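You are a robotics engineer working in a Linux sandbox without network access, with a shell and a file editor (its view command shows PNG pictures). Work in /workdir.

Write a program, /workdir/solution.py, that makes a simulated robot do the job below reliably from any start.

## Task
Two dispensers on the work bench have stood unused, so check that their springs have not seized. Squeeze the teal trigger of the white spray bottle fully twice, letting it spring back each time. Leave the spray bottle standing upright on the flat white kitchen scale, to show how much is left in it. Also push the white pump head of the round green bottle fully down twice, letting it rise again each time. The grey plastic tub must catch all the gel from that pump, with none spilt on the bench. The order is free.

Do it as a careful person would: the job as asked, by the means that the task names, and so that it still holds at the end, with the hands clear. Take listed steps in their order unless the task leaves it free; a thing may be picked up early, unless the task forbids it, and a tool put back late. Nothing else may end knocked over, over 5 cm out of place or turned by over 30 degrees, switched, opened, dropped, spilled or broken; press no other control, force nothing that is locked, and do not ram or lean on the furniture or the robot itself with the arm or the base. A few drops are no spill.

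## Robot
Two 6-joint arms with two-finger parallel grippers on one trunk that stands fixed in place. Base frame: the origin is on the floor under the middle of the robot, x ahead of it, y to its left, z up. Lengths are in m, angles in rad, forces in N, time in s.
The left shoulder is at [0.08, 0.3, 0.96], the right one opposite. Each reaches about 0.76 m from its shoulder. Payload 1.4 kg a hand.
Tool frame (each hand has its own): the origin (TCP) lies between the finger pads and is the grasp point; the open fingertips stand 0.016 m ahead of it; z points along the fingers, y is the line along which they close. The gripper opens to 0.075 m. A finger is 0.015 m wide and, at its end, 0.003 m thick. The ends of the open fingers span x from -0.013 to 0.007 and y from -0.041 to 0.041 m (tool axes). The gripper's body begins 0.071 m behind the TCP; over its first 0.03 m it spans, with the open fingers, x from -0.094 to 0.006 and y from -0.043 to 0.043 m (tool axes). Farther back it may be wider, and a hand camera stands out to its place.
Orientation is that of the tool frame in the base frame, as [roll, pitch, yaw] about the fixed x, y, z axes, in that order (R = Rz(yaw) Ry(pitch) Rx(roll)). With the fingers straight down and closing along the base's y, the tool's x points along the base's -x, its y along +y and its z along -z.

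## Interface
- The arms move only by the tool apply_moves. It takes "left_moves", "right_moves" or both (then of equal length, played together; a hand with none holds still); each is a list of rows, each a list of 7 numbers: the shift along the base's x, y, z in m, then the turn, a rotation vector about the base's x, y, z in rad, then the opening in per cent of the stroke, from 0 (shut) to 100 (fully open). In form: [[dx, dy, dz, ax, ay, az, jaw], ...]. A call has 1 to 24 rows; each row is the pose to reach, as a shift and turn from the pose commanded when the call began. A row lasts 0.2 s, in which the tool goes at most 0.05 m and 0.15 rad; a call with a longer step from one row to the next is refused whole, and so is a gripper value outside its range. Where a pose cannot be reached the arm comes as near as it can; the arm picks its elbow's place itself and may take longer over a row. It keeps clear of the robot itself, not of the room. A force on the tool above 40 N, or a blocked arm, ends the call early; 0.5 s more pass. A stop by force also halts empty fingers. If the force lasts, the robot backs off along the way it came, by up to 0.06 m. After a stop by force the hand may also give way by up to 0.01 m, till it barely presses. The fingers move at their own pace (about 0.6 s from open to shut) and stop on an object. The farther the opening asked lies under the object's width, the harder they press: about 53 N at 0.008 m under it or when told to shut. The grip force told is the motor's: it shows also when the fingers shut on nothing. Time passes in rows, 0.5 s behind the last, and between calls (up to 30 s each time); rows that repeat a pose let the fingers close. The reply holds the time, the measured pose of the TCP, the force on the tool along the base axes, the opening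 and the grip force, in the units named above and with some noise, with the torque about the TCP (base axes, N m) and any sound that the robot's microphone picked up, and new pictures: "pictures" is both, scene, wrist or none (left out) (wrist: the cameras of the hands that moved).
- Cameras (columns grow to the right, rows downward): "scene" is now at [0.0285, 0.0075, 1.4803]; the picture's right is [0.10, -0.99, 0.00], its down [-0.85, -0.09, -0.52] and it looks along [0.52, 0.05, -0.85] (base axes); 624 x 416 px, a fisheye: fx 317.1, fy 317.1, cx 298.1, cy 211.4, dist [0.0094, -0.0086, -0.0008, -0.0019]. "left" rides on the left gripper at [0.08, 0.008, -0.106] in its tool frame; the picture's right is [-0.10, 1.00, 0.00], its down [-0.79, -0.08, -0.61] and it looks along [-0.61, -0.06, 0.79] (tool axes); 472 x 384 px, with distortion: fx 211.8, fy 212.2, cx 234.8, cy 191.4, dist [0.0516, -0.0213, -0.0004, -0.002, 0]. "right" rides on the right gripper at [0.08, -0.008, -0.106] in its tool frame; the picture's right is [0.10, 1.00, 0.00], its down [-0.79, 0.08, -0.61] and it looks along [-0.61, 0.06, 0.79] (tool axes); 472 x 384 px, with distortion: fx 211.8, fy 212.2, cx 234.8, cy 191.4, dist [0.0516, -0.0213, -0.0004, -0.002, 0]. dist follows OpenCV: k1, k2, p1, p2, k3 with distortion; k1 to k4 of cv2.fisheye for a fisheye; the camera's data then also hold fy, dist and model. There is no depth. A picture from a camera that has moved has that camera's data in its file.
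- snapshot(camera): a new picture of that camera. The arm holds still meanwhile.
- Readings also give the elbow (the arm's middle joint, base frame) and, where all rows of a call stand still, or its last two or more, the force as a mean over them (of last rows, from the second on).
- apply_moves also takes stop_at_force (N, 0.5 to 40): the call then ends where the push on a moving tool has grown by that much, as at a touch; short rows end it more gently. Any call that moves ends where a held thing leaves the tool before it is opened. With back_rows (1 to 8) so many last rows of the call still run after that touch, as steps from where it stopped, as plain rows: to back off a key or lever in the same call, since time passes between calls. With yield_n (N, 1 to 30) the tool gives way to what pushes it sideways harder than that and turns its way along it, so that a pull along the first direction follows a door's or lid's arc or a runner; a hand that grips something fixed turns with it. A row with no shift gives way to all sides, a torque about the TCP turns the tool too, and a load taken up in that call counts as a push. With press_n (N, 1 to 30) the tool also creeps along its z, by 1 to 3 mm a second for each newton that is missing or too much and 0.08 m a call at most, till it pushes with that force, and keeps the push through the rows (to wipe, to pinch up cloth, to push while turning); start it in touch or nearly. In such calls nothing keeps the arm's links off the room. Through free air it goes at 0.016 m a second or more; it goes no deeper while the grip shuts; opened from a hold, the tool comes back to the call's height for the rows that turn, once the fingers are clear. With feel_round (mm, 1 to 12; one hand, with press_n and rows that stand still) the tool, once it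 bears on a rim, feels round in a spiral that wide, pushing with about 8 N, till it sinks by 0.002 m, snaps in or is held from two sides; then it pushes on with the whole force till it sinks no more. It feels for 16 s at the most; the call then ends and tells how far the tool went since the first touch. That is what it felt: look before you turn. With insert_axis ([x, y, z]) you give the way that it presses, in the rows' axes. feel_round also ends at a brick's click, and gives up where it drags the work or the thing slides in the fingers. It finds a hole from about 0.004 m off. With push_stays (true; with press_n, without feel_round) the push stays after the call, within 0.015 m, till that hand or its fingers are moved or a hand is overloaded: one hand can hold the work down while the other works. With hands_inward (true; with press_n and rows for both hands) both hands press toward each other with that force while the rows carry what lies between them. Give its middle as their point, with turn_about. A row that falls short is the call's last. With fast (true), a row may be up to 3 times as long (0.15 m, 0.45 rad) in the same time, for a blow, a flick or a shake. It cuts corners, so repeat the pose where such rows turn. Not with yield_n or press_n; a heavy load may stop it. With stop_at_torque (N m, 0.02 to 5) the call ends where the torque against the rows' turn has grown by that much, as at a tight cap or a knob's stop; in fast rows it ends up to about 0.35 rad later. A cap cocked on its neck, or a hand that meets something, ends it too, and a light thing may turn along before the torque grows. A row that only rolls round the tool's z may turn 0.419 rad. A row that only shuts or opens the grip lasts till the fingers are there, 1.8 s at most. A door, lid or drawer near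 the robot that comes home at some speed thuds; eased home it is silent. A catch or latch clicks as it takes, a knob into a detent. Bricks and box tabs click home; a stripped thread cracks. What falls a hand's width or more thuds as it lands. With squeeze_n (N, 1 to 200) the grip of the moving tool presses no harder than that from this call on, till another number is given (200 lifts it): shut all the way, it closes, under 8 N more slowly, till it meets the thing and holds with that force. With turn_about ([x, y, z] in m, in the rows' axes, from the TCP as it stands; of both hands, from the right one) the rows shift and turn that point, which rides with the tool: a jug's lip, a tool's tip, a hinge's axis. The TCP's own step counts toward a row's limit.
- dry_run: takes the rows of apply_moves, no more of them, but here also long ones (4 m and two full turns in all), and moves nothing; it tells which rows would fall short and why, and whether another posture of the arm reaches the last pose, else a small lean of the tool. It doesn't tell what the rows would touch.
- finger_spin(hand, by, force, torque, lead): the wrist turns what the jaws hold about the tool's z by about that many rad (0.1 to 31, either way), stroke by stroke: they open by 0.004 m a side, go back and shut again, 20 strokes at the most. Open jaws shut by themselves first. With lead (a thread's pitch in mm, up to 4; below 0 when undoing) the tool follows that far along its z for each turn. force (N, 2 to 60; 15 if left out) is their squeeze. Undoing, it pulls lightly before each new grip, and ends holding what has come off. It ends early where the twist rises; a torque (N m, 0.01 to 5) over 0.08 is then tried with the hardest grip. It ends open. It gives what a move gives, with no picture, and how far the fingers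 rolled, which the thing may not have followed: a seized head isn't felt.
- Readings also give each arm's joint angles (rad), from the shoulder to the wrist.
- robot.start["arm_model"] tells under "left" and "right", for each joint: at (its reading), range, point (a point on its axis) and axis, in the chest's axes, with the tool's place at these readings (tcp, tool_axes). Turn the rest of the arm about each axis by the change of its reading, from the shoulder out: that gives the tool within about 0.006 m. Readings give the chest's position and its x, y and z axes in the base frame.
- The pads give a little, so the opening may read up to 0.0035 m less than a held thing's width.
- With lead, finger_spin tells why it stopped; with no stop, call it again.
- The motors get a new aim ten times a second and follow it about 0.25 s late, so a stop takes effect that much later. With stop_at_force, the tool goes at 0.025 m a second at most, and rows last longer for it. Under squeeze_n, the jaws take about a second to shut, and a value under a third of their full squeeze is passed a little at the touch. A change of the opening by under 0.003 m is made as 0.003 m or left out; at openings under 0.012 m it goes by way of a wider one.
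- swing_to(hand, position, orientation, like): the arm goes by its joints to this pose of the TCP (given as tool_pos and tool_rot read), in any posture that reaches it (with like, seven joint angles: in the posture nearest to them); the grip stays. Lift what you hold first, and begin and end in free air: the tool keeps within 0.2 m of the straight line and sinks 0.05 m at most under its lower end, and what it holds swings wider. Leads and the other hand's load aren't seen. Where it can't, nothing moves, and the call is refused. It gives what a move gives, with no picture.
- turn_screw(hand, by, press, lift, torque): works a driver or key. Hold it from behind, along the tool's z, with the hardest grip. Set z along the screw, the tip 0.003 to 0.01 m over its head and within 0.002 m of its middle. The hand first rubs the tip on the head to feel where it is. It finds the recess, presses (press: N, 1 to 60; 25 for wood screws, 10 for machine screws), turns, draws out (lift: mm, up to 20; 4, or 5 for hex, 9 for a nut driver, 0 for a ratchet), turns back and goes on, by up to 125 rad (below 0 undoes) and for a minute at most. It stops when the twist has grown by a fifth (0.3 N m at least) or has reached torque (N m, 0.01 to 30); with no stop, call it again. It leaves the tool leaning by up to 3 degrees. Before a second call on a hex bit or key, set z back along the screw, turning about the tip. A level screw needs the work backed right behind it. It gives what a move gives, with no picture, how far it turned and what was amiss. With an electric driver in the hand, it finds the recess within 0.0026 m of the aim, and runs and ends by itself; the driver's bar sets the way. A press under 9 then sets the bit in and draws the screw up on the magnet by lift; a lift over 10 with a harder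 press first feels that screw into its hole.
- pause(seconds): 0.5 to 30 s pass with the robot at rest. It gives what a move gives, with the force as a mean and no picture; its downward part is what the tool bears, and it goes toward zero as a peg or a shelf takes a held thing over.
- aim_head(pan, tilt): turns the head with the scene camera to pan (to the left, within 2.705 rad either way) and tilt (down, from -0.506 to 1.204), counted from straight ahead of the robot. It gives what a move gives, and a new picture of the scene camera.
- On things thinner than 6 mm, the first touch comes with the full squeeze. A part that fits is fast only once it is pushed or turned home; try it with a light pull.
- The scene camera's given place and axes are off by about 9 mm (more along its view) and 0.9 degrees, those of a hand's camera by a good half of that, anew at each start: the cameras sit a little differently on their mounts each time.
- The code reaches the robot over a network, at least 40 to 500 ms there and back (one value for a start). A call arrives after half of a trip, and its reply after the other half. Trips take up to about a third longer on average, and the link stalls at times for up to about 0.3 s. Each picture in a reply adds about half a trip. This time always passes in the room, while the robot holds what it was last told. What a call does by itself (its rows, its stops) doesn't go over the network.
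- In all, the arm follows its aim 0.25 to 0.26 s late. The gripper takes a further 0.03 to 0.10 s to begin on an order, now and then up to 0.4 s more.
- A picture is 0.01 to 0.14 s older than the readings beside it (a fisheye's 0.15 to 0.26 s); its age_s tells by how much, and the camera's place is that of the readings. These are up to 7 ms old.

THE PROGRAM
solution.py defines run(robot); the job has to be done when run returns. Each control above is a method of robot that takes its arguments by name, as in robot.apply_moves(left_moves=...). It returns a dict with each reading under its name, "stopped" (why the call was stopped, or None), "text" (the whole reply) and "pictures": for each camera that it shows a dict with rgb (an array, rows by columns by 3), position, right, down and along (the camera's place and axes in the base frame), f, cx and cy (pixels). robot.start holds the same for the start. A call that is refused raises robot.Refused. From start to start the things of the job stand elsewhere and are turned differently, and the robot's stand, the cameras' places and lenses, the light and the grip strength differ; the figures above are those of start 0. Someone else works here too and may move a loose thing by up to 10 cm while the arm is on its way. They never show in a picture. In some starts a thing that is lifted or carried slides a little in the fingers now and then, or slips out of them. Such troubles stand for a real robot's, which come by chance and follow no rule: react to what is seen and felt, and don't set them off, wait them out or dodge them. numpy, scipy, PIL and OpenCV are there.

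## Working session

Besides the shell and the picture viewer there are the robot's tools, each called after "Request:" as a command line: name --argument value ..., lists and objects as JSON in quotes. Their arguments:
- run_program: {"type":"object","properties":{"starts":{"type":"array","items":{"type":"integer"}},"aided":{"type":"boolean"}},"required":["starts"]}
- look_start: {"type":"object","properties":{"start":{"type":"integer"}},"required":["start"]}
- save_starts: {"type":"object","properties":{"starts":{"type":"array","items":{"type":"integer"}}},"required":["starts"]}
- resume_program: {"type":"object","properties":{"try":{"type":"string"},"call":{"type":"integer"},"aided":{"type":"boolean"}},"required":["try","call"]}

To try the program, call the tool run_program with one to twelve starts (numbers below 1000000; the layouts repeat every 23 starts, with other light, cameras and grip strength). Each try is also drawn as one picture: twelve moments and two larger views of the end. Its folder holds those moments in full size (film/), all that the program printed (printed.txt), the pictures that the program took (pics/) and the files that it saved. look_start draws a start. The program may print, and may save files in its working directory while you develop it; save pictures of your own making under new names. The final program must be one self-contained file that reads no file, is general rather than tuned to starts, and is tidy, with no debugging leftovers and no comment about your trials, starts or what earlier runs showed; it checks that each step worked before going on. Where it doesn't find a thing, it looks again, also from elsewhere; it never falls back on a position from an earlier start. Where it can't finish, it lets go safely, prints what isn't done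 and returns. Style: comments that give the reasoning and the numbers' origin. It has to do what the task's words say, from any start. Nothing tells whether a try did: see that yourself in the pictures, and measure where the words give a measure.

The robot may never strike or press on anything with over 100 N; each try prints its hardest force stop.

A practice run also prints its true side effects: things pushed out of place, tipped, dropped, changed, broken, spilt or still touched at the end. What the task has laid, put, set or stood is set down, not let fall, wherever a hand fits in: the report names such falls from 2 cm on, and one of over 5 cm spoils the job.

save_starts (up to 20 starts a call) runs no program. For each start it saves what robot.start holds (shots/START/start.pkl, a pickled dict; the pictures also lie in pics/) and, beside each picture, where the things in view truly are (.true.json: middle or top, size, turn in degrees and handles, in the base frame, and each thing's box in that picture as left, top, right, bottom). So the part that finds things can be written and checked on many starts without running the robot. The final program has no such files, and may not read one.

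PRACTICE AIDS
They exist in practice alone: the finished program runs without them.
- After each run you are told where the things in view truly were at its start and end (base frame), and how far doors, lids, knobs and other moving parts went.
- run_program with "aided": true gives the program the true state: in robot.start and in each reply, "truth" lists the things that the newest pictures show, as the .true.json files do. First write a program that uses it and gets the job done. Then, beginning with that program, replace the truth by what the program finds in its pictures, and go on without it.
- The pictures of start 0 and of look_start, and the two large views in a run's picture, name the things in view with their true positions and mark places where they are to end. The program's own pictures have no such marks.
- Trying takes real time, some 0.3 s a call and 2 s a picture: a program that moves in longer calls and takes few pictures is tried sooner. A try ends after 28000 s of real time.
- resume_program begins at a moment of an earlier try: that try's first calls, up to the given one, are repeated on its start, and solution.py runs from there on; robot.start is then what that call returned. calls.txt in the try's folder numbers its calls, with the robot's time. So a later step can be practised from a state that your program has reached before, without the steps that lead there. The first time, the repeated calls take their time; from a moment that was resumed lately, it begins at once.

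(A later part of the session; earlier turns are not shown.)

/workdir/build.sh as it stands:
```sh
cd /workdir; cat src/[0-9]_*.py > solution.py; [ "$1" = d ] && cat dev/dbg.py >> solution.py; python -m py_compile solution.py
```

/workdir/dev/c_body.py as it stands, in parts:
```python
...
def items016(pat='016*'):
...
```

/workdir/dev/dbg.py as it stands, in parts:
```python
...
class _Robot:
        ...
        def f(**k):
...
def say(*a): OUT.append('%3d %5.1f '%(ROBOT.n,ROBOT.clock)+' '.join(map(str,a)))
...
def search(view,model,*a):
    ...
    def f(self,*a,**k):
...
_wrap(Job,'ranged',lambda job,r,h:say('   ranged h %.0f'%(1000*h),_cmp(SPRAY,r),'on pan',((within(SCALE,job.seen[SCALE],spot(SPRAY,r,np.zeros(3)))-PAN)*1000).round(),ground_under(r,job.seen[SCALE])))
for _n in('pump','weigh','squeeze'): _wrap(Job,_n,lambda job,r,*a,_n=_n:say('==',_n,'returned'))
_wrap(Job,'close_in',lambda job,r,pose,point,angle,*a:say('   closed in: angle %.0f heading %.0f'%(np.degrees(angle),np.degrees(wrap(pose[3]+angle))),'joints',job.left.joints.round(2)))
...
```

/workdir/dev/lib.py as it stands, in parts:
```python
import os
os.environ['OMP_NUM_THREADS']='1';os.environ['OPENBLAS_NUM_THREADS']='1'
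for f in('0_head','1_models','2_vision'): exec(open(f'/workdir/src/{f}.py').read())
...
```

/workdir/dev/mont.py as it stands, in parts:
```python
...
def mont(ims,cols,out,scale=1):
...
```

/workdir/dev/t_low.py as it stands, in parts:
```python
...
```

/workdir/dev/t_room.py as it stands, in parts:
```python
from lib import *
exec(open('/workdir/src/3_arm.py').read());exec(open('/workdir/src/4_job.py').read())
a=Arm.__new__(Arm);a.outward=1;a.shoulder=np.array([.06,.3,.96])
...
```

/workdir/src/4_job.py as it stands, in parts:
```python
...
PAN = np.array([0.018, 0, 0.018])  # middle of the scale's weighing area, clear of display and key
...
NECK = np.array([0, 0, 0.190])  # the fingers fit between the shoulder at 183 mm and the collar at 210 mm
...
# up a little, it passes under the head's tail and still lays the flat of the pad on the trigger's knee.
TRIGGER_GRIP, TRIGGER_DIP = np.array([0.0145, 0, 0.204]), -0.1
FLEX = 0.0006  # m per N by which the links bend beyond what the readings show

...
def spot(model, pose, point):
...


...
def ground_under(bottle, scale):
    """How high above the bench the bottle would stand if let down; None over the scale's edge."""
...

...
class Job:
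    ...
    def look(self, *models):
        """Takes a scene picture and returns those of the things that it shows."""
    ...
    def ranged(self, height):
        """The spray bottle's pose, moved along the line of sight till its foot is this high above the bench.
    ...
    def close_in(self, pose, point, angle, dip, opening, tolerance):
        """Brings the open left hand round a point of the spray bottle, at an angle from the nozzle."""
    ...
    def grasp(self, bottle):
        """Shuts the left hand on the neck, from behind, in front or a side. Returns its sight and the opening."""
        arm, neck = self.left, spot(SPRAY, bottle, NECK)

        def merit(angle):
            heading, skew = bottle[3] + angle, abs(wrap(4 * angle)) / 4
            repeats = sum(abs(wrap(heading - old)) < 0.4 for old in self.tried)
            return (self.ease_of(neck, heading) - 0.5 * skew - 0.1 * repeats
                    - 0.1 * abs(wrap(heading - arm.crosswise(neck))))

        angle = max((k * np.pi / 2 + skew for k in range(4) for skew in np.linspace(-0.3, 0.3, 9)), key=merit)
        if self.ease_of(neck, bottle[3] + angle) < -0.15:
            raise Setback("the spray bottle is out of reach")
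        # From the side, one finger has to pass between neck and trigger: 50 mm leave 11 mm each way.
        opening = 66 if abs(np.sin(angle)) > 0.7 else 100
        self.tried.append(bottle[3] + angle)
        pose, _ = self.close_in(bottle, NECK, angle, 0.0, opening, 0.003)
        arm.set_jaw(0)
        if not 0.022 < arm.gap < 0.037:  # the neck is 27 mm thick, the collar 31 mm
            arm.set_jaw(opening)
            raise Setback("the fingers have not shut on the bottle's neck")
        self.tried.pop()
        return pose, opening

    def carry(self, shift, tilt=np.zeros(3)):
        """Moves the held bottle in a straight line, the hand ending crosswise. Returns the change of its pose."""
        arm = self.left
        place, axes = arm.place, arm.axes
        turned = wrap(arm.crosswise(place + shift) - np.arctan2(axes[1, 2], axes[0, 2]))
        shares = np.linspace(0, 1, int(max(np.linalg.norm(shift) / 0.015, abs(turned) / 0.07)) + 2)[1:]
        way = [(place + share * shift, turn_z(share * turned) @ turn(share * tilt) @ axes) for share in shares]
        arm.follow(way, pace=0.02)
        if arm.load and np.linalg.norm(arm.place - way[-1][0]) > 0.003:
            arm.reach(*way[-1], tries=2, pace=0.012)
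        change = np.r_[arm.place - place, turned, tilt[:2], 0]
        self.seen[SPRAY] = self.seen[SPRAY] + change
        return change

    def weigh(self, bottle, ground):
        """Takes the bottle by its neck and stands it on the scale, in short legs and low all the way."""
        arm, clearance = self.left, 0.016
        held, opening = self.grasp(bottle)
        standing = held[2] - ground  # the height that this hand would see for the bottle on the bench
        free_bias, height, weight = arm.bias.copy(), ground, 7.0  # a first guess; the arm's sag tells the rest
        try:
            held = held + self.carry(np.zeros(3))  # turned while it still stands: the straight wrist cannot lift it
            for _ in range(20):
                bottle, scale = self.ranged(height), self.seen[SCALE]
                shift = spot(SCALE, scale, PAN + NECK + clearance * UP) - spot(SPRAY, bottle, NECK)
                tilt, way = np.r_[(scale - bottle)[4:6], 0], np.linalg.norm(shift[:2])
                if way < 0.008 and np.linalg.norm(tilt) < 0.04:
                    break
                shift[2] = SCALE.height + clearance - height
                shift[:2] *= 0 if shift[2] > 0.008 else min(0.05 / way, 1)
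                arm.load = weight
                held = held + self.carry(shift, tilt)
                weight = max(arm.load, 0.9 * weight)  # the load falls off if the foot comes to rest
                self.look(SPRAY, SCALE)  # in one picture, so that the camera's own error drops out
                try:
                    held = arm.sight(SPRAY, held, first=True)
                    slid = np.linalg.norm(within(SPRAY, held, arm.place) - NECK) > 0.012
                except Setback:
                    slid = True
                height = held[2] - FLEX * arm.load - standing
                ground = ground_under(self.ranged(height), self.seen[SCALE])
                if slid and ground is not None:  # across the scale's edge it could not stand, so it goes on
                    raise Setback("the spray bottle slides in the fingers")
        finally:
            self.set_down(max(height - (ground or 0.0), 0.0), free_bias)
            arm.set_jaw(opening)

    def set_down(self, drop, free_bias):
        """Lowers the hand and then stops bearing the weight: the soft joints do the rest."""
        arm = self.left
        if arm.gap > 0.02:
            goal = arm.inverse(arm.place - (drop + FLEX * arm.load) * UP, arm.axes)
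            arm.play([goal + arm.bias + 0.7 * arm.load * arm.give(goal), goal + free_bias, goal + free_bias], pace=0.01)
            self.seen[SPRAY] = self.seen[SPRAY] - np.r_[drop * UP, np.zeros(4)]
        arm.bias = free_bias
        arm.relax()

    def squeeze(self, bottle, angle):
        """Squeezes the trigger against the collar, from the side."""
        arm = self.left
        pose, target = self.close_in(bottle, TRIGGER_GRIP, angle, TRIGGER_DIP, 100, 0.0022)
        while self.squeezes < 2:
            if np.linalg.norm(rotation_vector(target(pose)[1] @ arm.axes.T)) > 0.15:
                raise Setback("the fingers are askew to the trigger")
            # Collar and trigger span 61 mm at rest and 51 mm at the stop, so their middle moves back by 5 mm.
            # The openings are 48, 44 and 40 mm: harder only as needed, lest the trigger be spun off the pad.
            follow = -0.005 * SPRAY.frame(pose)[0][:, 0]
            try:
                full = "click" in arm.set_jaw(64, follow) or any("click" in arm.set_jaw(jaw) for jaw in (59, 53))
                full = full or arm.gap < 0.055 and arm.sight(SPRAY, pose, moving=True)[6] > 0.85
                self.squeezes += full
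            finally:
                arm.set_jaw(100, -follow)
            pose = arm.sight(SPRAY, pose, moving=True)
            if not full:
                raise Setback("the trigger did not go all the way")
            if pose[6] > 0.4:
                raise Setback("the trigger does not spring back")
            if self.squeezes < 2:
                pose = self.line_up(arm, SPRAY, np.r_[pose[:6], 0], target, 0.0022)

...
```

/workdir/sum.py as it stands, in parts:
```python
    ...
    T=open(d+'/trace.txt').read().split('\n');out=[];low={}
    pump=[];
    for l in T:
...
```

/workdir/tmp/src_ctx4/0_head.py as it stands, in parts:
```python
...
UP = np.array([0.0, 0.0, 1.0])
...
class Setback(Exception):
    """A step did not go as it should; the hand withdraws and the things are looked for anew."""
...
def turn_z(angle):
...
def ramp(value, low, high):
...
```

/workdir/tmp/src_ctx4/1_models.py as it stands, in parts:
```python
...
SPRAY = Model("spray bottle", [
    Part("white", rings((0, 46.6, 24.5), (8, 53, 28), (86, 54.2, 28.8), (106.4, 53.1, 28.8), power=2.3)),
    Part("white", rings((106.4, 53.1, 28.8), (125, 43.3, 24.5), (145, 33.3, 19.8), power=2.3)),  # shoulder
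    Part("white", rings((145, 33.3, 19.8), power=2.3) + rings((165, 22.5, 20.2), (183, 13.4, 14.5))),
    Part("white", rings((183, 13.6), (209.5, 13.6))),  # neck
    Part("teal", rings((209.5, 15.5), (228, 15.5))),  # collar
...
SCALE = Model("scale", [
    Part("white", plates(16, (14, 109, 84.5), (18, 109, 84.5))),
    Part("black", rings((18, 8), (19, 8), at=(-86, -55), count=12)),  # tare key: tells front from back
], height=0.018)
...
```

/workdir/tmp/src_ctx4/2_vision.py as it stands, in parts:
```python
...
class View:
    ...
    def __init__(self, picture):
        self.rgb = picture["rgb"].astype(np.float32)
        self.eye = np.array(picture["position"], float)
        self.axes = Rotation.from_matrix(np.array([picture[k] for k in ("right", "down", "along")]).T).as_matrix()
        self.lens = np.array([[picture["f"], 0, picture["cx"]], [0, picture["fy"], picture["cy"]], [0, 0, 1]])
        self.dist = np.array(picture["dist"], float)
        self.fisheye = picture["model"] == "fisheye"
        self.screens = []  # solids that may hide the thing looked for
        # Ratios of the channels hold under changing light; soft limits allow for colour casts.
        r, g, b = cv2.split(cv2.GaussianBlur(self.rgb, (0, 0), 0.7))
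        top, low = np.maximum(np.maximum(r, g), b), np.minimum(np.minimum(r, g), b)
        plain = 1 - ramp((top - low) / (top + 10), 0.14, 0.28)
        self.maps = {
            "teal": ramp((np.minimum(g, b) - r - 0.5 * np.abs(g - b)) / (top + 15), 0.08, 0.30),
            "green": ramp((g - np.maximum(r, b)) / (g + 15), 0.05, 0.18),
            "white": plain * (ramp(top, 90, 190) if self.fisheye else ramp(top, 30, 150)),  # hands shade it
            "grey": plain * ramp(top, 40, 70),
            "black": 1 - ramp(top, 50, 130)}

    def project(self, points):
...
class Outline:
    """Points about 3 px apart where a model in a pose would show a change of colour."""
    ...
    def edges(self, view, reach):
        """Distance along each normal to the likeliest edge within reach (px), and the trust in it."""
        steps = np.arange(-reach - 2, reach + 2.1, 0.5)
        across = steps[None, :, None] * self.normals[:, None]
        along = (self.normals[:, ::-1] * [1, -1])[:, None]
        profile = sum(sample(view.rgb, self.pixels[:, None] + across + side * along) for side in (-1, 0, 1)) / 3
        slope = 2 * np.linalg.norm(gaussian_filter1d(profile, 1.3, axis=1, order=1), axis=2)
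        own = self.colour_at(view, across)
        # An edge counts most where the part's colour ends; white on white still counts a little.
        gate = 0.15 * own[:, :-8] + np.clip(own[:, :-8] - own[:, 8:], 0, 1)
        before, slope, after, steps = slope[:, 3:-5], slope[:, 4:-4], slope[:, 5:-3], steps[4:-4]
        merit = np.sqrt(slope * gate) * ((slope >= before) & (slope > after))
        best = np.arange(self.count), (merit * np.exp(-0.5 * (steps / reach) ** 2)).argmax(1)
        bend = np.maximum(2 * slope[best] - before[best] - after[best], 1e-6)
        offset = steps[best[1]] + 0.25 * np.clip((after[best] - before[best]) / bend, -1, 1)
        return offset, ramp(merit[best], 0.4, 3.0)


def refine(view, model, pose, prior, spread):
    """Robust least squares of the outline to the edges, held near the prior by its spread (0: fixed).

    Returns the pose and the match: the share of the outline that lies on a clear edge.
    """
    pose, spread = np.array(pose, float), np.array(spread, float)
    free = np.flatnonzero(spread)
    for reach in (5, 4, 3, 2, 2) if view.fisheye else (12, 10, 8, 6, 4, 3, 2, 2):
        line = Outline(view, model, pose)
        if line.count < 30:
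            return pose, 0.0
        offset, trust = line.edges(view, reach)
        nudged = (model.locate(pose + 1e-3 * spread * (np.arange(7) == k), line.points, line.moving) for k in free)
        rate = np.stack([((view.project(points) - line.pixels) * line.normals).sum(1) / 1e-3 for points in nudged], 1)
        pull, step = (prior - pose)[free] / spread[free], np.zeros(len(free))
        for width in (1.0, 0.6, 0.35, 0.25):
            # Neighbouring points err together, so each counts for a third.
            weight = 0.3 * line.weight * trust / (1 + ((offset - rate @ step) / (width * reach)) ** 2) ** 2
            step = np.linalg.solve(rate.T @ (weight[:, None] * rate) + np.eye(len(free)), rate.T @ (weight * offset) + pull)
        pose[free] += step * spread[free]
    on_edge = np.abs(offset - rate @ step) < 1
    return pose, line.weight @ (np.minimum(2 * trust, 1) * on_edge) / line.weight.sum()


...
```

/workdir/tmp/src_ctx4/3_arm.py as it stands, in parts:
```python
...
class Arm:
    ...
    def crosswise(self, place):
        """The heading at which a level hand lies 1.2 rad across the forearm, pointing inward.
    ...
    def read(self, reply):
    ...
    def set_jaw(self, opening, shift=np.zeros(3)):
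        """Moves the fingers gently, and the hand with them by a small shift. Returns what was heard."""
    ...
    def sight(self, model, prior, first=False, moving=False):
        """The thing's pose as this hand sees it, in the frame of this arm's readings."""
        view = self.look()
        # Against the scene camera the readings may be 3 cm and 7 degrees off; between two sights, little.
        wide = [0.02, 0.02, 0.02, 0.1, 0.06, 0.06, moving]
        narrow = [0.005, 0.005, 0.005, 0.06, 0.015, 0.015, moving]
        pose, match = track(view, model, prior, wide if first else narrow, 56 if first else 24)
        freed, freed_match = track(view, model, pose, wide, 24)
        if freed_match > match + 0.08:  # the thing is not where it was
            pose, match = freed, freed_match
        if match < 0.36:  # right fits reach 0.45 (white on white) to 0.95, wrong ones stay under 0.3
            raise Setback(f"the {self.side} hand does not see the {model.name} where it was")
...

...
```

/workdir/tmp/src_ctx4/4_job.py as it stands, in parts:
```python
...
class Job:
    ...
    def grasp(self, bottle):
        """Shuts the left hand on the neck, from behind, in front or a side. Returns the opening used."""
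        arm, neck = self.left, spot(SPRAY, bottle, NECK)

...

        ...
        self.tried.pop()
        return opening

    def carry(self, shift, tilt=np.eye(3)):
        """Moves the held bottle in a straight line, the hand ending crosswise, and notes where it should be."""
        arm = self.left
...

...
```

View /workdir/m.png

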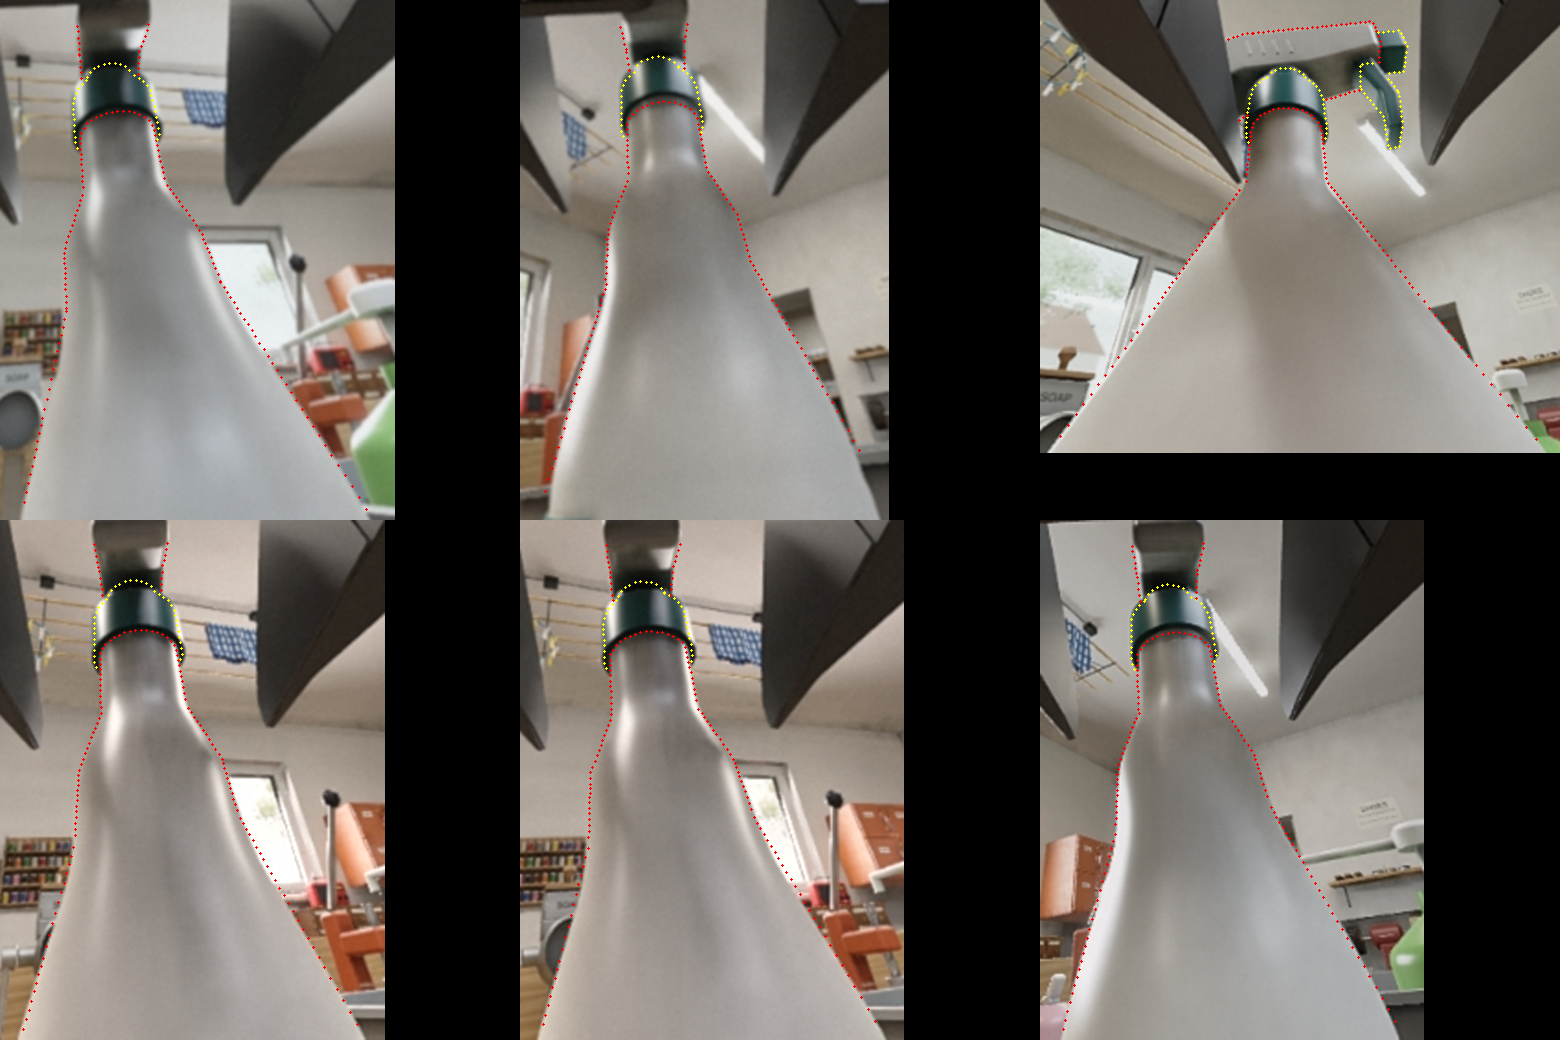

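```bash
cd /workdir/dev && cat >> t_low.py <<'E'
ims=[];seen={};ims2=[]
for it in items:
    e=it['e']
    if e['run'] in seen: continue
    seen[e['run']]=1;v=it['view'];c=v.project(e['pose'][:3]).round().astype(int)
    sl=np.s_[c[1]-40:c[1]+40,c[0]-40:c[0]+40];l=Outline(v,SPRAY,e['pose'])
    im=cv2.resize(v.rgb[sl].astype(np.uint8),None,fx=5,fy=5,interpolation=cv2.INTER_NEAREST)
    off,tr=l.edges(v,2)
    for p,col,o,t in zip(l.pixels,l.colour,off,tr):
        q=((p-(c-40)+.5)*5).astype(int);cv2.circle(im,tuple(map(int,q)),2,(0,255,0) if abs(o)<1 and t>.3 else (255,0,0) if t<=.3 else (255,255,0),-1)
    ims.append(im[::-1,::-1]);ims2.append(cv2.resize(np.dstack([v.maps['teal'][sl]*255]*3).astype(np.uint8),None,fx=5,fy=5,interpolation=cv2.INTER_NEAREST)[::-1,::-1])
    if len(ims)==4: break
mont(ims+ims2,4,'../m.png')
E
python t_low.py '022*' '023*' >/dev/null
```

```text
(no output)
```

View /workdir/m.png

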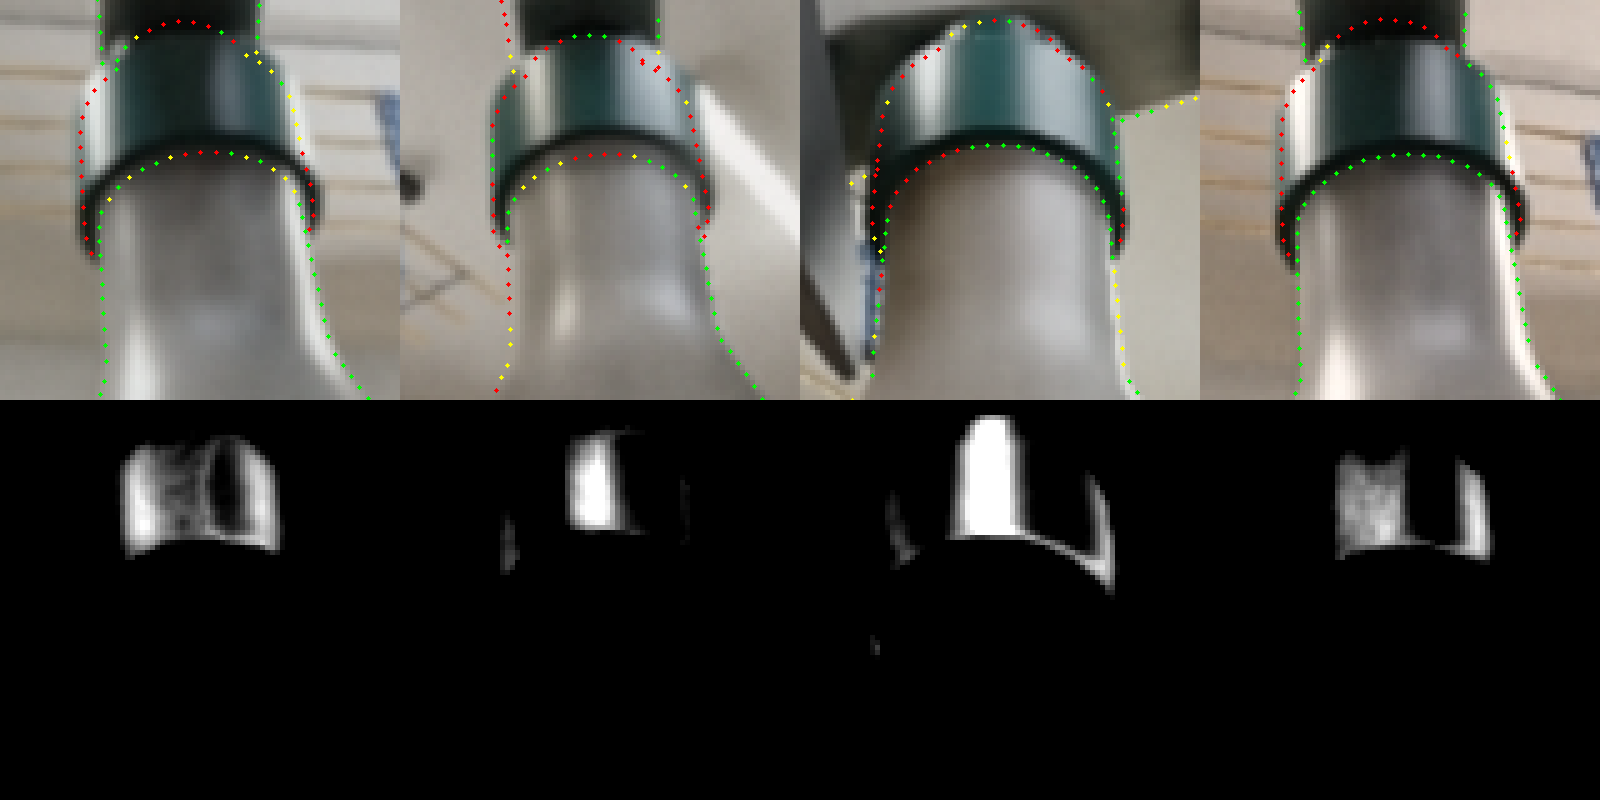

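```bash
cd /workdir/dev && nproc && cat > t_var.py <<'E'
import sys,os
os.environ['OMP_NUM_THREADS']='1';os.environ['OPENBLAS_NUM_THREADS']='1'
from multiprocessing import Pool
import c_body,lib
from c_body import *
cv2.setNumThreads(1)
SRC=open('/workdir/src/2_vision.py').read()
def variant(name):
    s=SRC
    if 'dark' in name:
        s=s.replace('''            "black": 1 - ramp(top, 50, 130)}''','''            "black": 1 - ramp(top, 50, 130)}
        if not self.fisheye: self.maps["teal"]=np.maximum(self.maps["teal"],0.6*(1-ramp(top,35,70))*ramp(g-r,-2,4))''')
    if 'flat' in name: s=s.replace('return pose, line.weight @ (np.minimum(2 * trust, 1) * on_edge) / line.weight.sum()','return pose, np.mean(np.minimum(2 * trust, 1) * on_edge)')
    if 'floor' in name: s=s.replace('gate = 0.15 * own[:, :-8] +','gate = 0.1 * (self.colour=="teal")[:,None] + 0.15 * own[:, :-8] +')
    g=dict(vars(lib));exec(s,g);return g
items=[it for p in('022*','023*') for it in items016(p) if it['e'].get('pose') is not None and it['e']['gap']>.04]
items=sorted(items,key=lambda it:max(f[2] for f in it['e']['fits']));items=items[:40]+items[40::3]
def job(name):
    g=variant(name);rng=np.random.default_rng(0);right=[];wrong=[];err=[];rec=0
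    wide=[.02,.02,.02,.1,.06,.06,0]
    for it in items:
        v=g['View'](it['e']['pic']);v.eye=it['view'].eye;v.screens=it['view'].screens;P=it['e']['pose'].copy();P[6]=0
        pr=P+rng.normal(size=7)*[.003,.003,.003,.03,.01,.01,0]
        p,m=g['track'](v,SPRAY,pr,[.005,.005,.005,.06,.015,.015,0],24);right.append(m);err.append(np.linalg.norm((p-P)[:3]))
        a=rng.uniform(0,7);pr=P+np.r_[rng.uniform(.03,.1)*np.array([np.cos(a),np.sin(a)]),0,rng.normal()*.2,0,0,0]
        p,m=g['track'](v,SPRAY,pr,wide,56)
        if np.linalg.norm((p-P)[:3])>.015: wrong.append(m)
        else: rec+=1
    return '%-12s right %s wrong %s err %s recovered %d'%(name,(100*np.percentile(right,[0,5,20,50])).round(),(100*np.sort(wrong)[-8:]).round(),(1000*np.percentile(err,[50,90,100])).round(1),rec)
print(len(items))
with Pool(4) as p: print('\n'.join(p.map(job,['base','flat','dark','floor','dark floor','dark flat'])))
E
time python t_var.py
```

```text
2
78
base         right [41. 44. 49. 59.] wrong [24. 26. 29. 30. 30. 33. 34. 39.] err [0.7 2.3 5. ] recovered 30
flat         right [49. 54. 58. 68.] wrong [27. 27. 28. 30. 31. 32. 32. 35.] err [0.7 2.3 5. ] recovered 30
dark         right [44. 48. 52. 69.] wrong [28. 29. 30. 32. 32. 35. 36. 40.] err [0.9 2.2 4. ] recovered 29
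floor        right [50. 56. 66. 75.] wrong [35. 36. 36. 37. 37. 37. 39. 40.] err [1.  3.3 4.8] recovered 29
dark floor   right [55. 60. 67. 75.] wrong [34. 35. 36. 36. 37. 37. 38. 45.] err [1.  3.1 4.8] recovered 26
dark flat    right [50. 53. 61. 73.] wrong [27. 27. 31. 32. 32. 33. 34. 41.] err [0.9 2.2 4. ] recovered 29
real	1m24.577s
user	2m43.271s
sys	0m1.778s
```

```bash
cd /workdir && python - <<'E'
s=open('src/2_vision.py').read()
s=s.replace('''    on_edge = np.abs(offset - rate @ step) < 1
    return pose, line.weight @ (np.minimum(2 * trust, 1) * on_edge) / line.weight.sum()
''','''    on_edge = np.minimum(2 * trust, 1) * (np.abs(offset - rate @ step) < 1)
    # Under the hand, shade and glints hide much of the teal, so there it counts like the rest.
    return pose, np.average(on_edge, weights=line.weight if view.fisheye else None)
''')
open('src/2_vision.py','w').write(s)
s=open('src/3_arm.py').read()
s=s.replace("if match < 0.36:  # right fits reach 0.45 (white on white) to 0.95, wrong ones stay under 0.3","if match < 0.4:  # right fits reach 0.5 (white on white) to 0.95, wrong ones stay under 0.35")
open('src/3_arm.py','w').write(s)

s=open('src/4_job.py').read()
s=s.replace("FLEX = 0.0006","FLEX = 0.0004")
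s=s.replace("np.array([0.0145, 0, 0.204]), -0.1","np.array([0.014, 0, 0.203]), -0.1")
s=s.replace('''        pose, target = self.close_in(bottle, TRIGGER_GRIP, angle, TRIGGER_DIP, 100, 0.0022)
''','''        point = TRIGGER_GRIP - 0.002 * turn_z(angle)[:, 0]  # any deeper, and the finger would brush the tail
        pose, target = self.close_in(bottle, point, angle, TRIGGER_DIP, 100, 0.0022)
''')
s=s.replace("from behind, in front or a side. Returns its sight and the opening.","from behind, in front or a side. Returns the opening used.")
s=s.replace("        pose, _ = self.close_in(bottle, NECK","        self.close_in(bottle, NECK")
s=s.replace("        return pose, opening\n","        return opening\n")
s=s.replace('''the hand ending crosswise. Returns the change of its pose."""''','''the hand ending crosswise, and notes where it should be."""''')
s=s.replace('''        change = np.r_[arm.place - place, turned, tilt[:2], 0]
        self.seen[SPRAY] = self.seen[SPRAY] + change
        return change
''','''        self.seen[SPRAY] = self.seen[SPRAY] + np.r_[arm.place - place, turned, tilt[:2], 0]

    def sinking(self):
        """Looks at the held bottle and tells how far it has slid down from where it should be."""
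        expected = self.seen[SPRAY][:3]
        self.look(SPRAY, SCALE)  # in one picture, so that the camera's own error drops out between them
        ray, expected = self.seen[SPRAY][:3] - self.eye, expected - self.eye
        sunk = expected[2] - ray[2] * (ray[:2] @ expected[:2]) / (ray[:2] @ ray[:2])
        return sunk if sunk > 0.005 else 0.0  # less may be an error of the arm's readings
''')
a=s.index('    def weigh(self');b=s.index('    def set_down(')
s=s[:a]+'''    def weigh(self, bottle, ground):
        """Takes the bottle by its neck and stands it on the scale, in short legs and low all the way."""
        arm, clearance = self.left, 0.016
        opening = self.grasp(bottle)
        free_bias, height, slid = arm.bias.copy(), ground, 0.0
        weight = 7.0  # a first guess; the arm's sag tells the rest
        try:
            self.carry(np.zeros(3))  # turned while it still stands, as the straight wrist cannot lift it
            self.look(SPRAY, SCALE)
            level = arm.place[2] - height  # of the hand, with the bottle's foot on the bench
            for _ in range(20):
                bottle, scale = self.ranged(height), self.seen[SCALE]
                self.seen[SPRAY], ground = bottle, ground_under(bottle, scale)
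                if slid > 0.012 and ground is not None:  # across the scale's edge it could not stand
                    raise Setback("the spray bottle slides in the fingers")
                shift = spot(SCALE, scale, PAN + NECK + clearance * UP) - spot(SPRAY, bottle, NECK)
                tilt, way = np.r_[(scale - bottle)[4:6], 0], np.linalg.norm(shift[:2])
                if way < 0.008 and np.linalg.norm(tilt) < 0.04:
                    break
                shift[:2] *= 0 if shift[2] > 0.008 else min(0.05 / way, 1)
                arm.load = weight
                self.carry(shift, tilt)
                weight = max(arm.load, 0.9 * weight)  # the load falls off if the foot comes to rest
                slid += self.sinking()
                height = arm.place[2] - FLEX * arm.load - level - slid
        finally:
            self.set_down(max(height - (ground or 0.0), 0.0), free_bias)
            arm.set_jaw(opening)

'''+s[b:]
open('src/4_job.py','w').write(s)
d=open('dev/dbg.py').read()
d=d.replace("for _n in('pump'","""_sk=Job.sinking
def _sinking(self):
    e=self.seen[SPRAY][:3];r=_sk(self);ray,e=self.seen[SPRAY][:3]-self.eye,e-self.eye
    say('   sunk %.1f'%(1000*(e[2]-ray[2]*(ray[:2]@e[:2])/(ray[:2]@ray[:2]))));return r
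Job.sinking=_sinking
for _n in('pump'""",1)
open('dev/dbg.py','w').write(d)
t=open('sum.py').read()
t=t.replace("""out.append('L%s/w%s'%(re.search(r'load (\\S+)',l)[1],re.search(r'lag \\[([^\\]]*)',l)[1].split()[3]))""","""out.append('L'+re.search(r'load (\\S+)',l)[1])
        elif 'sunk' in l: out.append('s'+l.split()[-1])
        elif 'set down' in l: out.append('DOWN'+last)
        elif 'ranged' in l:
            last=re.sub(r'[ .]+',' ',re.search(r'pan (\\[[^\\]]*\\])',l)[1])
            if prev and out[-1]!=last: out.append(last)
            prev=False
        elif 'returned' in l: prev=True""")
t=t.replace("""        elif 'foot on pan' in l: out.append(re.sub(r'[ .]+',' ',re.search(r'pan (\\[[^\\]]*\\])',l)[1]))\n""","").replace("pump=[];","pump=[];prev=False;last=''")
open('sum.py','w').write(t)
E
sh build.sh d; python sum.py 023
```

```text
Traceback (most recent call last):
  File "/workdir/sum.py", line 23, in <module>
    if prev and out[-1]!=last: out.append(last)
                ~~~^^^^
IndexError: list index out of range
```

Request:
run_program --starts '[30,31,32,33,34,35]' --aided true

```text
start 30: the program ran to its end; ended at 160 s after 111 calls; force stops 0; side effects: none; picture: runs/024_start30/film.png
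truly, at the start (base frame, m): spray bottle middle [0.533, 0.075, 0.995], turned 175.0 degrees; stain gel pump middle [0.592, -0.1, 1.038], slid to -0.0 (shut 0.0, open 0.013); kitchen scale tare button middle [0.444, 0.255, 0.879], slid to -0.0 (shut 0.0, open 0.002); kitchen scale middle [0.53, 0.31, 0.869], turned -90.0 degrees; drip tub middle [0.57, -0.15, 0.91], turned 90.0 degrees; sponge middle [0.7, 0.37, 0.876]; stain gel pump bottle middle [0.57, -0.1, 0.934], turned 90.0 degrees; soap end middle [0.73, 0.18, 0.867], turned 60.0 degrees; docket pad middle [0.72, -0.37, 0.864], turned -90.0 degrees; enamel bowl middle [0.82, 0.28, 0.888], turned 90.0 degrees; face cloth middle [0.53, 0.729, 0.863], its own corners [[0.621, 0.622, 0.863], [0.638, 0.818, 0.863], [0.442, 0.833, 0.863], [0.422, 0.64, 0.864]], 100% lying open; dosing cup middle [0.82, 0.45, 0.898], turned -90.0 degrees
truly, at the end (base frame, m): spray bottle trigger middle [0.566, 0.279, 1.103], turned to -0.0 degrees (shut 0.0, open 20.0); spray bottle middle [0.543, 0.308, 1.013], turned 128.0 degrees; kitchen scale pan top [0.548, 0.31, 0.878], turned -90.0 degrees; stain gel pump middle [0.592, -0.1, 1.038], slid to -0.0 (shut 0.0, open 0.013); kitchen scale middle [0.53, 0.31, 0.869], turned -90.0 degrees; drip tub middle [0.57, -0.15, 0.91], turned 90.0 degrees; stain gel pump bottle middle [0.57, -0.1, 0.934], turned 90.0 degrees; sponge middle [0.7, 0.37, 0.876]
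truly, parts that move: stain gel pump slides from 0 (shut) to 13 (open) mm: -0 at the start, -0 to 13 on the way, -0 at the end; kitchen scale tare button slides from 0 (shut) to 2 (open) mm: -0 at the start, -0 to -0 on the way, -0 at the end; spray bottle trigger turns from 0 (shut) to 20 (open) degrees: -0 at the start, -0 to 20 on the way, -0 at the end; bobble remover switch turns from 0 (shut) to 50 (open) degrees: -0 at the start, -0 to -0 on the way, -0 at the end
done

start 31: the program ran to its end; ended at 160 s after 118 calls; force stops 0; side effects: none; picture: runs/024_start31/film.png
truly, at the start (base frame, m): spray bottle trigger middle [0.657, 0.065, 1.085], turned to -0.0 degrees (shut 0.0, open 20.0); spray bottle middle [0.634, 0.093, 0.995], turned 130.0 degrees; stain gel pump middle [0.592, -0.15, 1.038], slid to -0.0 (shut 0.0, open 0.013); kitchen scale middle [0.53, 0.26, 0.869], turned -90.0 degrees; drip tub middle [0.57, -0.2, 0.91], turned 90.0 degrees; sponge middle [0.7, 0.32, 0.876]; stain gel pump bottle middle [0.57, -0.15, 0.934], turned 90.0 degrees; enamel bowl middle [0.82, 0.23, 0.888], turned 90.0 degrees; docket pad middle [0.72, -0.42, 0.864], turned -90.0 degrees; dosing cup middle [0.82, 0.4, 0.898], turned -90.0 degrees
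truly, at the end (base frame, m): spray bottle trigger middle [0.559, 0.223, 1.103], turned to -0.0 degrees (shut 0.0, open 20.0); spray bottle middle [0.54, 0.255, 1.013], turned 121.0 degrees; stain gel pump middle [0.592, -0.15, 1.038], slid to -0.0 (shut 0.0, open 0.013); kitchen scale middle [0.53, 0.26, 0.869], turned -90.0 degrees; stain gel pump bottle middle [0.57, -0.15, 0.934], turned 90.0 degrees; drip tub middle [0.57, -0.2, 0.91], turned 90.0 degrees; sponge middle [0.7, 0.32, 0.876]
truly, parts that move: spray bottle trigger turns from 0 (shut) to 20 (open) degrees: -0 at the start, -0 to 20 on the way, -0 at the end; stain gel pump slides from 0 (shut) to 13 (open) mm: -0 at the start, -0 to 13 on the way, -0 at the end; kitchen scale tare button slides from 0 (shut) to 2 (open) mm: -0 at the start, -0 to -0 on the way, -0 at the end; bobble remover switch turns from 0 (shut) to 50 (open) degrees: -0 at the start, -0 to -0 on the way, -0 at the end; soap mill pusher lid turns from 0 (shut) to 100 (open) degrees: -0 at the start, -0 to -0 on the way, -0 at the end
done

start 32: the program ran to its end; ended at 133 s after 116 calls; force stops 0; side effects: none; picture: runs/024_start32/film.png
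truly, at the start (base frame, m): spray bottle trigger middle [0.649, 0.017, 1.085], turned to -0.0 degrees (shut 0.0, open 20.0); spray bottle middle [0.622, 0.042, 0.995], turned 137.0 degrees; kitchen scale pan top [0.598, 0.21, 0.878], turned -90.0 degrees; stain gel pump middle [0.642, -0.2, 1.038], slid to -0.0 (shut 0.0, open 0.013); kitchen scale middle [0.58, 0.21, 0.869], turned -90.0 degrees; drip tub middle [0.62, -0.25, 0.91], turned 90.0 degrees; stain gel pump bottle middle [0.62, -0.2, 0.934], turned 90.0 degrees; sponge middle [0.75, 0.27, 0.876]; face cloth middle [0.58, 0.629, 0.863], its own corners [[0.671, 0.522, 0.863], [0.688, 0.718, 0.863], [0.492, 0.733, 0.863], [0.472, 0.54, 0.864]], 100% lying open
truly, at the end (base frame, m): spray bottle trigger middle [0.595, 0.176, 1.103], turned to -0.0 degrees (shut 0.0, open 20.0); spray bottle middle [0.585, 0.212, 1.013], turned 105.0 degrees; stain gel pump middle [0.642, -0.2, 1.038], slid to -0.0 (shut 0.0, open 0.013); stain gel pump bottle middle [0.62, -0.2, 0.934], turned 90.0 degrees; drip tub middle [0.62, -0.25, 0.91], turned 90.0 degrees; kitchen scale middle [0.58, 0.21, 0.869], turned -90.0 degrees
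truly, parts that move: spray bottle trigger turns from 0 (shut) to 20 (open) degrees: -0 at the start, -0 to 20 on the way, -0 at the end; stain gel pump slides from 0 (shut) to 13 (open) mm: -0 at the start, -0 to 13 on the way, -0 at the end; kitchen scale tare button slides from 0 (shut) to 2 (open) mm: -0 at the start, -0 to -0 on the way, -0 at the end; bobble remover switch turns from 0 (shut) to 50 (open) degrees: -0 at the start, -0 to -0 on the way, -0 at the end
done

start 33: the program ran to its end; ended at 153 s after 112 calls; force stops 0; side effects: none; picture: runs/024_start33/film.png
truly, at the start (base frame, m): spray bottle trigger middle [0.416, 0.002, 1.085], turned to -0.0 degrees (shut 0.0, open 20.0); spray bottle middle [0.445, 0.024, 0.995], turned 38.0 degrees; kitchen scale pan top [0.498, 0.21, 0.878], turned -90.0 degrees; stain gel pump middle [0.542, -0.2, 1.038], slid to -0.0 (shut 0.0, open 0.013); kitchen scale tare button middle [0.394, 0.155, 0.879], slid to -0.0 (shut 0.0, open 0.002); kitchen scale middle [0.48, 0.21, 0.869], turned -90.0 degrees; sponge middle [0.65, 0.27, 0.876]; drip tub middle [0.52, -0.25, 0.91], turned 90.0 degrees; stain gel pump bottle middle [0.52, -0.2, 0.934], turned 90.0 degrees; face cloth middle [0.48, 0.629, 0.863], its own corners [[0.571, 0.522, 0.863], [0.588, 0.718, 0.863], [0.392, 0.733, 0.863], [0.372, 0.54, 0.864]], 100% lying open
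truly, at the end (base frame, m): spray bottle trigger middle [0.464, 0.196, 1.103], turned to -0.0 degrees (shut 0.0, open 20.0); spray bottle middle [0.498, 0.211, 1.013], turned 25.0 degrees; stain gel pump middle [0.542, -0.2, 1.038], slid to -0.0 (shut 0.0, open 0.013); stain gel pump bottle middle [0.52, -0.2, 0.934], turned 90.0 degrees; kitchen scale middle [0.48, 0.21, 0.869], turned -90.0 degrees; drip tub middle [0.52, -0.25, 0.91], turned 90.0 degrees; sponge middle [0.65, 0.27, 0.876]; face cloth middle [0.48, 0.629, 0.863], its own corners [[0.571, 0.522, 0.863], [0.588, 0.718, 0.863], [0.392, 0.733, 0.863], [0.372, 0.54, 0.864]], 100% lying open; docket pad middle [0.67, -0.47, 0.864], turned -90.0 degrees
truly, parts that move: spray bottle trigger turns from 0 (shut) to 20 (open) degrees: -0 at the start, -0 to 20 on the way, -0 at the end; stain gel pump slides from 0 (shut) to 13 (open) mm: -0 at the start, -0 to 13 on the way, -0 at the end; kitchen scale tare button slides from 0 (shut) to 2 (open) mm: -0 at the start, -0 to -0 on the way, -0 at the end; bobble remover switch turns from 0 (shut) to 50 (open) degrees: -0 at the start, -0 to -0 on the way, -0 at the end
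done

start 34: the program ran to its end; ended at 137 s after 118 calls; force stops 0; side effects: none; picture: runs/024_start34/film.png
truly, at the start (base frame, m): spray bottle trigger middle [0.485, 0.066, 1.085], turned to -0.0 degrees (shut 0.0, open 20.0); spray bottle middle [0.483, 0.103, 0.995], turned 92.0 degrees; kitchen scale pan top [0.598, 0.26, 0.878], turned -90.0 degrees; stain gel pump middle [0.642, -0.15, 1.038], slid to -0.0 (shut 0.0, open 0.013); kitchen scale middle [0.58, 0.26, 0.869], turned -90.0 degrees; drip tub middle [0.62, -0.2, 0.91], turned 90.0 degrees; stain gel pump bottle middle [0.62, -0.15, 0.934], turned 90.0 degrees; sponge middle [0.75, 0.32, 0.876]; face cloth middle [0.58, 0.679, 0.863], its own corners [[0.671, 0.572, 0.863], [0.688, 0.768, 0.863], [0.492, 0.783, 0.863], [0.472, 0.59, 0.864]], 100% lying open
truly, at the end (base frame, m): spray bottle trigger middle [0.522, 0.238, 1.103], turned to -0.0 degrees (shut 0.0, open 20.0); spray bottle middle [0.554, 0.256, 1.013], turned 30.0 degrees; stain gel pump middle [0.642, -0.15, 1.038], slid to -0.0 (shut 0.0, open 0.013); kitchen scale middle [0.58, 0.26, 0.869], turned -90.0 degrees; stain gel pump bottle middle [0.62, -0.15, 0.934], turned 90.0 degrees; drip tub middle [0.62, -0.2, 0.91], turned 90.0 degrees
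truly, parts that move: spray bottle trigger turns from 0 (shut) to 20 (open) degrees: -0 at the start, -0 to 20 on the way, -0 at the end; stain gel pump slides from 0 (shut) to 13 (open) mm: -0 at the start, -0 to 13 on the way, -0 at the end; kitchen scale tare button slides from 0 (shut) to 2 (open) mm: -0 at the start, -0 to -0 on the way, -0 at the end; bobble remover switch turns from 0 (shut) to 50 (open) degrees: -0 at the start, -0 to -0 on the way, -0 at the end
done

start 35: the program ran to its end; ended at 137 s after 125 calls; force stops 0; side effects: none; picture: runs/024_start35/film.png
truly, at the start (base frame, m): spray bottle trigger middle [0.447, 0.091, 1.085], turned to -0.0 degrees (shut 0.0, open 20.0); spray bottle middle [0.474, 0.067, 0.995], turned -42.0 degrees; kitchen scale pan top [0.548, 0.26, 0.878], turned -90.0 degrees; stain gel pump middle [0.592, -0.15, 1.038], slid to -0.0 (shut 0.0, open 0.013); kitchen scale middle [0.53, 0.26, 0.869], turned -90.0 degrees; drip tub middle [0.57, -0.2, 0.91], turned 90.0 degrees; stain gel pump bottle middle [0.57, -0.15, 0.934], turned 90.0 degrees; sponge middle [0.7, 0.32, 0.876]; face cloth middle [0.53, 0.679, 0.863], its own corners [[0.621, 0.572, 0.863], [0.638, 0.768, 0.863], [0.442, 0.783, 0.863], [0.422, 0.59, 0.864]], 100% lying open; docket pad middle [0.72, -0.42, 0.864], turned -90.0 degrees; enamel bowl middle [0.82, 0.23, 0.888], turned 90.0 degrees; soap end middle [0.76, 0.06, 0.863], turned 110.0 degrees; dosing cup middle [0.82, 0.4, 0.898], turned -90.0 degrees
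truly, at the end (base frame, m): spray bottle trigger middle [0.48, 0.303, 1.103], turned to -0.0 degrees (shut 0.0, open 20.0); spray bottle middle [0.497, 0.271, 1.013], turned -62.0 degrees; stain gel pump middle [0.592, -0.15, 1.038], slid to -0.0 (shut 0.0, open 0.013); kitchen scale middle [0.53, 0.26, 0.869], turned -90.0 degrees; stain gel pump bottle middle [0.57, -0.15, 0.934], turned 90.0 degrees; drip tub middle [0.57, -0.2, 0.91], turned 90.0 degrees; sponge middle [0.7, 0.32, 0.876]
truly, parts that move: spray bottle trigger turns from 0 (shut) to 20 (open) degrees: -0 at the start, -0 to 20 on the way, -0 at the end; stain gel pump slides from 0 (shut) to 13 (open) mm: -0 at the start, -0 to 13 on the way, -0 at the end; kitchen scale tare button slides from 0 (shut) to 2 (open) mm: -0 at the start, -0 to -0 on the way, -0 at the end; bobble remover switch turns from 0 (shut) to 50 (open) degrees: -0 at the start, -0 to -0 on the way, -0 at the end
done
```

```bash
cd /workdir && sed -i 's/if prev and out\[-1\]!=last:/if prev and out[-1:]!=[last]:/' sum.py && python sum.py 024; for s in 34 35; do grep "scale true" runs/024_start$s/trace.txt | sed -n '1p;2p;$p' | cut -c1-150;  grep "scene" runs/024_start$s/trace.txt | sed -n 4,6p; done
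```

```text
024_start30 calls 111 low {'pump': 0.77, 'spray': 0.6} | done
  pump 0.98/1.00@141 0.99/1.00@149 | 0.97/0.99@135 0.98/1.00@153 |
   [ -43 -240 0 ] in(0,-4) gap30.7 L8.9 s4.9 L8.6 s0.4 L8.5 s-0.9 L8.6 s-0.6 L8.5 s2.0 L7.7 s-1.8 DOWN[ 1 1 15 ] [-1 -0 0 ] in(90,44) gap51.8 click gap52.2 click [-4 2 -0 ]
024_start31 calls 118 low {'pump': 0.86, 'spray': 0.72} | done
  pump 0.83/0.86@136 0.95/0.99@151 0.96/1.00@155 0.95/1.00@156 | 0.84/0.87@134 0.96/1.00@152 0.95/1.00@153 |
   [ 60 -168 -0 ] in(0,-49) gap31.2 L8.8 s3.7 L7.9 s-0.5 L8.0 s0.6 L8.0 s-0.4 L7.9 s-0.8 DOWN[ 0 1 17 ] [-9 -2 -0 ] in(90,36) gap52.1 click gap52.1 click [-9 -2 -0 ]
024_start32 calls 116 low {'pump': 0.81, 'spray': 0.71} | done
  pump 0.97/1.00@132 0.97/1.00@155 | 0.98/1.00@132 |
   [ -6 -168 0 ] in(0,-45) gap29.8 L9.5 s3.5 L9.3 s-1.3 L9.4 s-1.1 L9.4 s-1.0 L9.3 s-0.3 DOWN[ 1 2 17 ] [-10 -1 0 ] in(90,28) gap52.4 click gap52.4 click [-11 6 0 ]
024_start33 calls 112 low {'pump': 0.82, 'spray': 0.55} | done
  pump 0.95/1.00@128 0.94/1.00@150 | 0.94/1.00@129 0.93/1.00@152 |
   [ -69 -184 -0 ] in(90,-52) gap30.7 L8.8 s4.4 L8.5 s1.0 L8.3 s1.3 L8.5 s-0.7 L8.7 s-0.3 DOWN[-0 -0 14 ] [-5 -0 -0 ] in(90,-61) gap51.2 click gap52.4 click [-1 2 -0 ]
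024_start34 calls 118 low {'pump': 0.87, 'spray': 0.64} | done
  pump 0.97/1.00@140 0.96/1.00@157 | 0.97/1.00@136 0.96/1.00@156 |
   [-134 -160 0 ] in(90,3) gap30.3 L9.2 s2.0 L8.1 s-2.1 L8.2 s0.7 L8.3 s-1.5 L8.1 s0.1 DOWN[-0 1 18 ] [ 4 2 -0 ] in(90,-55) gap52.0 click gap51.3 click [ 8 3 -0 ]
024_start35 calls 125 low {'pump': 0.9, 'spray': 0.64} | done
  pump 0.96/1.00@134 0.95/1.00@150 | 0.96/1.00@133 0.95/1.00@155 |
   [ -95 -198 -0 ] in(180,-42) gap30.7 L9.0 s2.6 L8.8 s-1.4 L8.3 s-1.6 L8.5 s-1.1 L8.6 s-1.5 DOWN[-3 -4 16 ] [ 5 -2 -0 ] in(-90,36) gap50.3 click gap50.3 click [14 -9 -0 ]
            scale true [0.58  0.26  0.878] yaw 0 tilt 0 | off [ 0  2  5  0 -2 -8] trav 0.00/0.00
            scale true [0.58  0.26  0.878] yaw 0 tilt 0 | off [ 0  3  5  0 -4 -7] trav 0.00/0.00
            scale true [0.58  0.26  0.878] yaw 0 tilt 0 | off [  -1    2    6 3141   -8  -16] trav 0.00/0.00
 44  48.0 scene [-0.91 -0.97] 
 68  75.2 scene [0.86 0.97] 
 72  78.7 scene [0.85 0.96] 
            scale true [0.53  0.26  0.878] yaw 0 tilt 0 | off [-8 10  0  0  1  3] trav 0.00/0.00
            scale true [0.53  0.26  0.878] yaw 0 tilt 0 | off [-8  9 -1 -4  0  2] trav 0.00/0.00
            scale true [0.53  0.26  0.878] yaw 0 tilt 0 | off [   -8    10    -1 -3140     2     3] trav 0.00/0.00
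 46  49.1 scene [-0.95 -0.96] 
 68  71.1 scene [0.83 0.92] 
 72  74.6 scene [0.83 0.94] 
```

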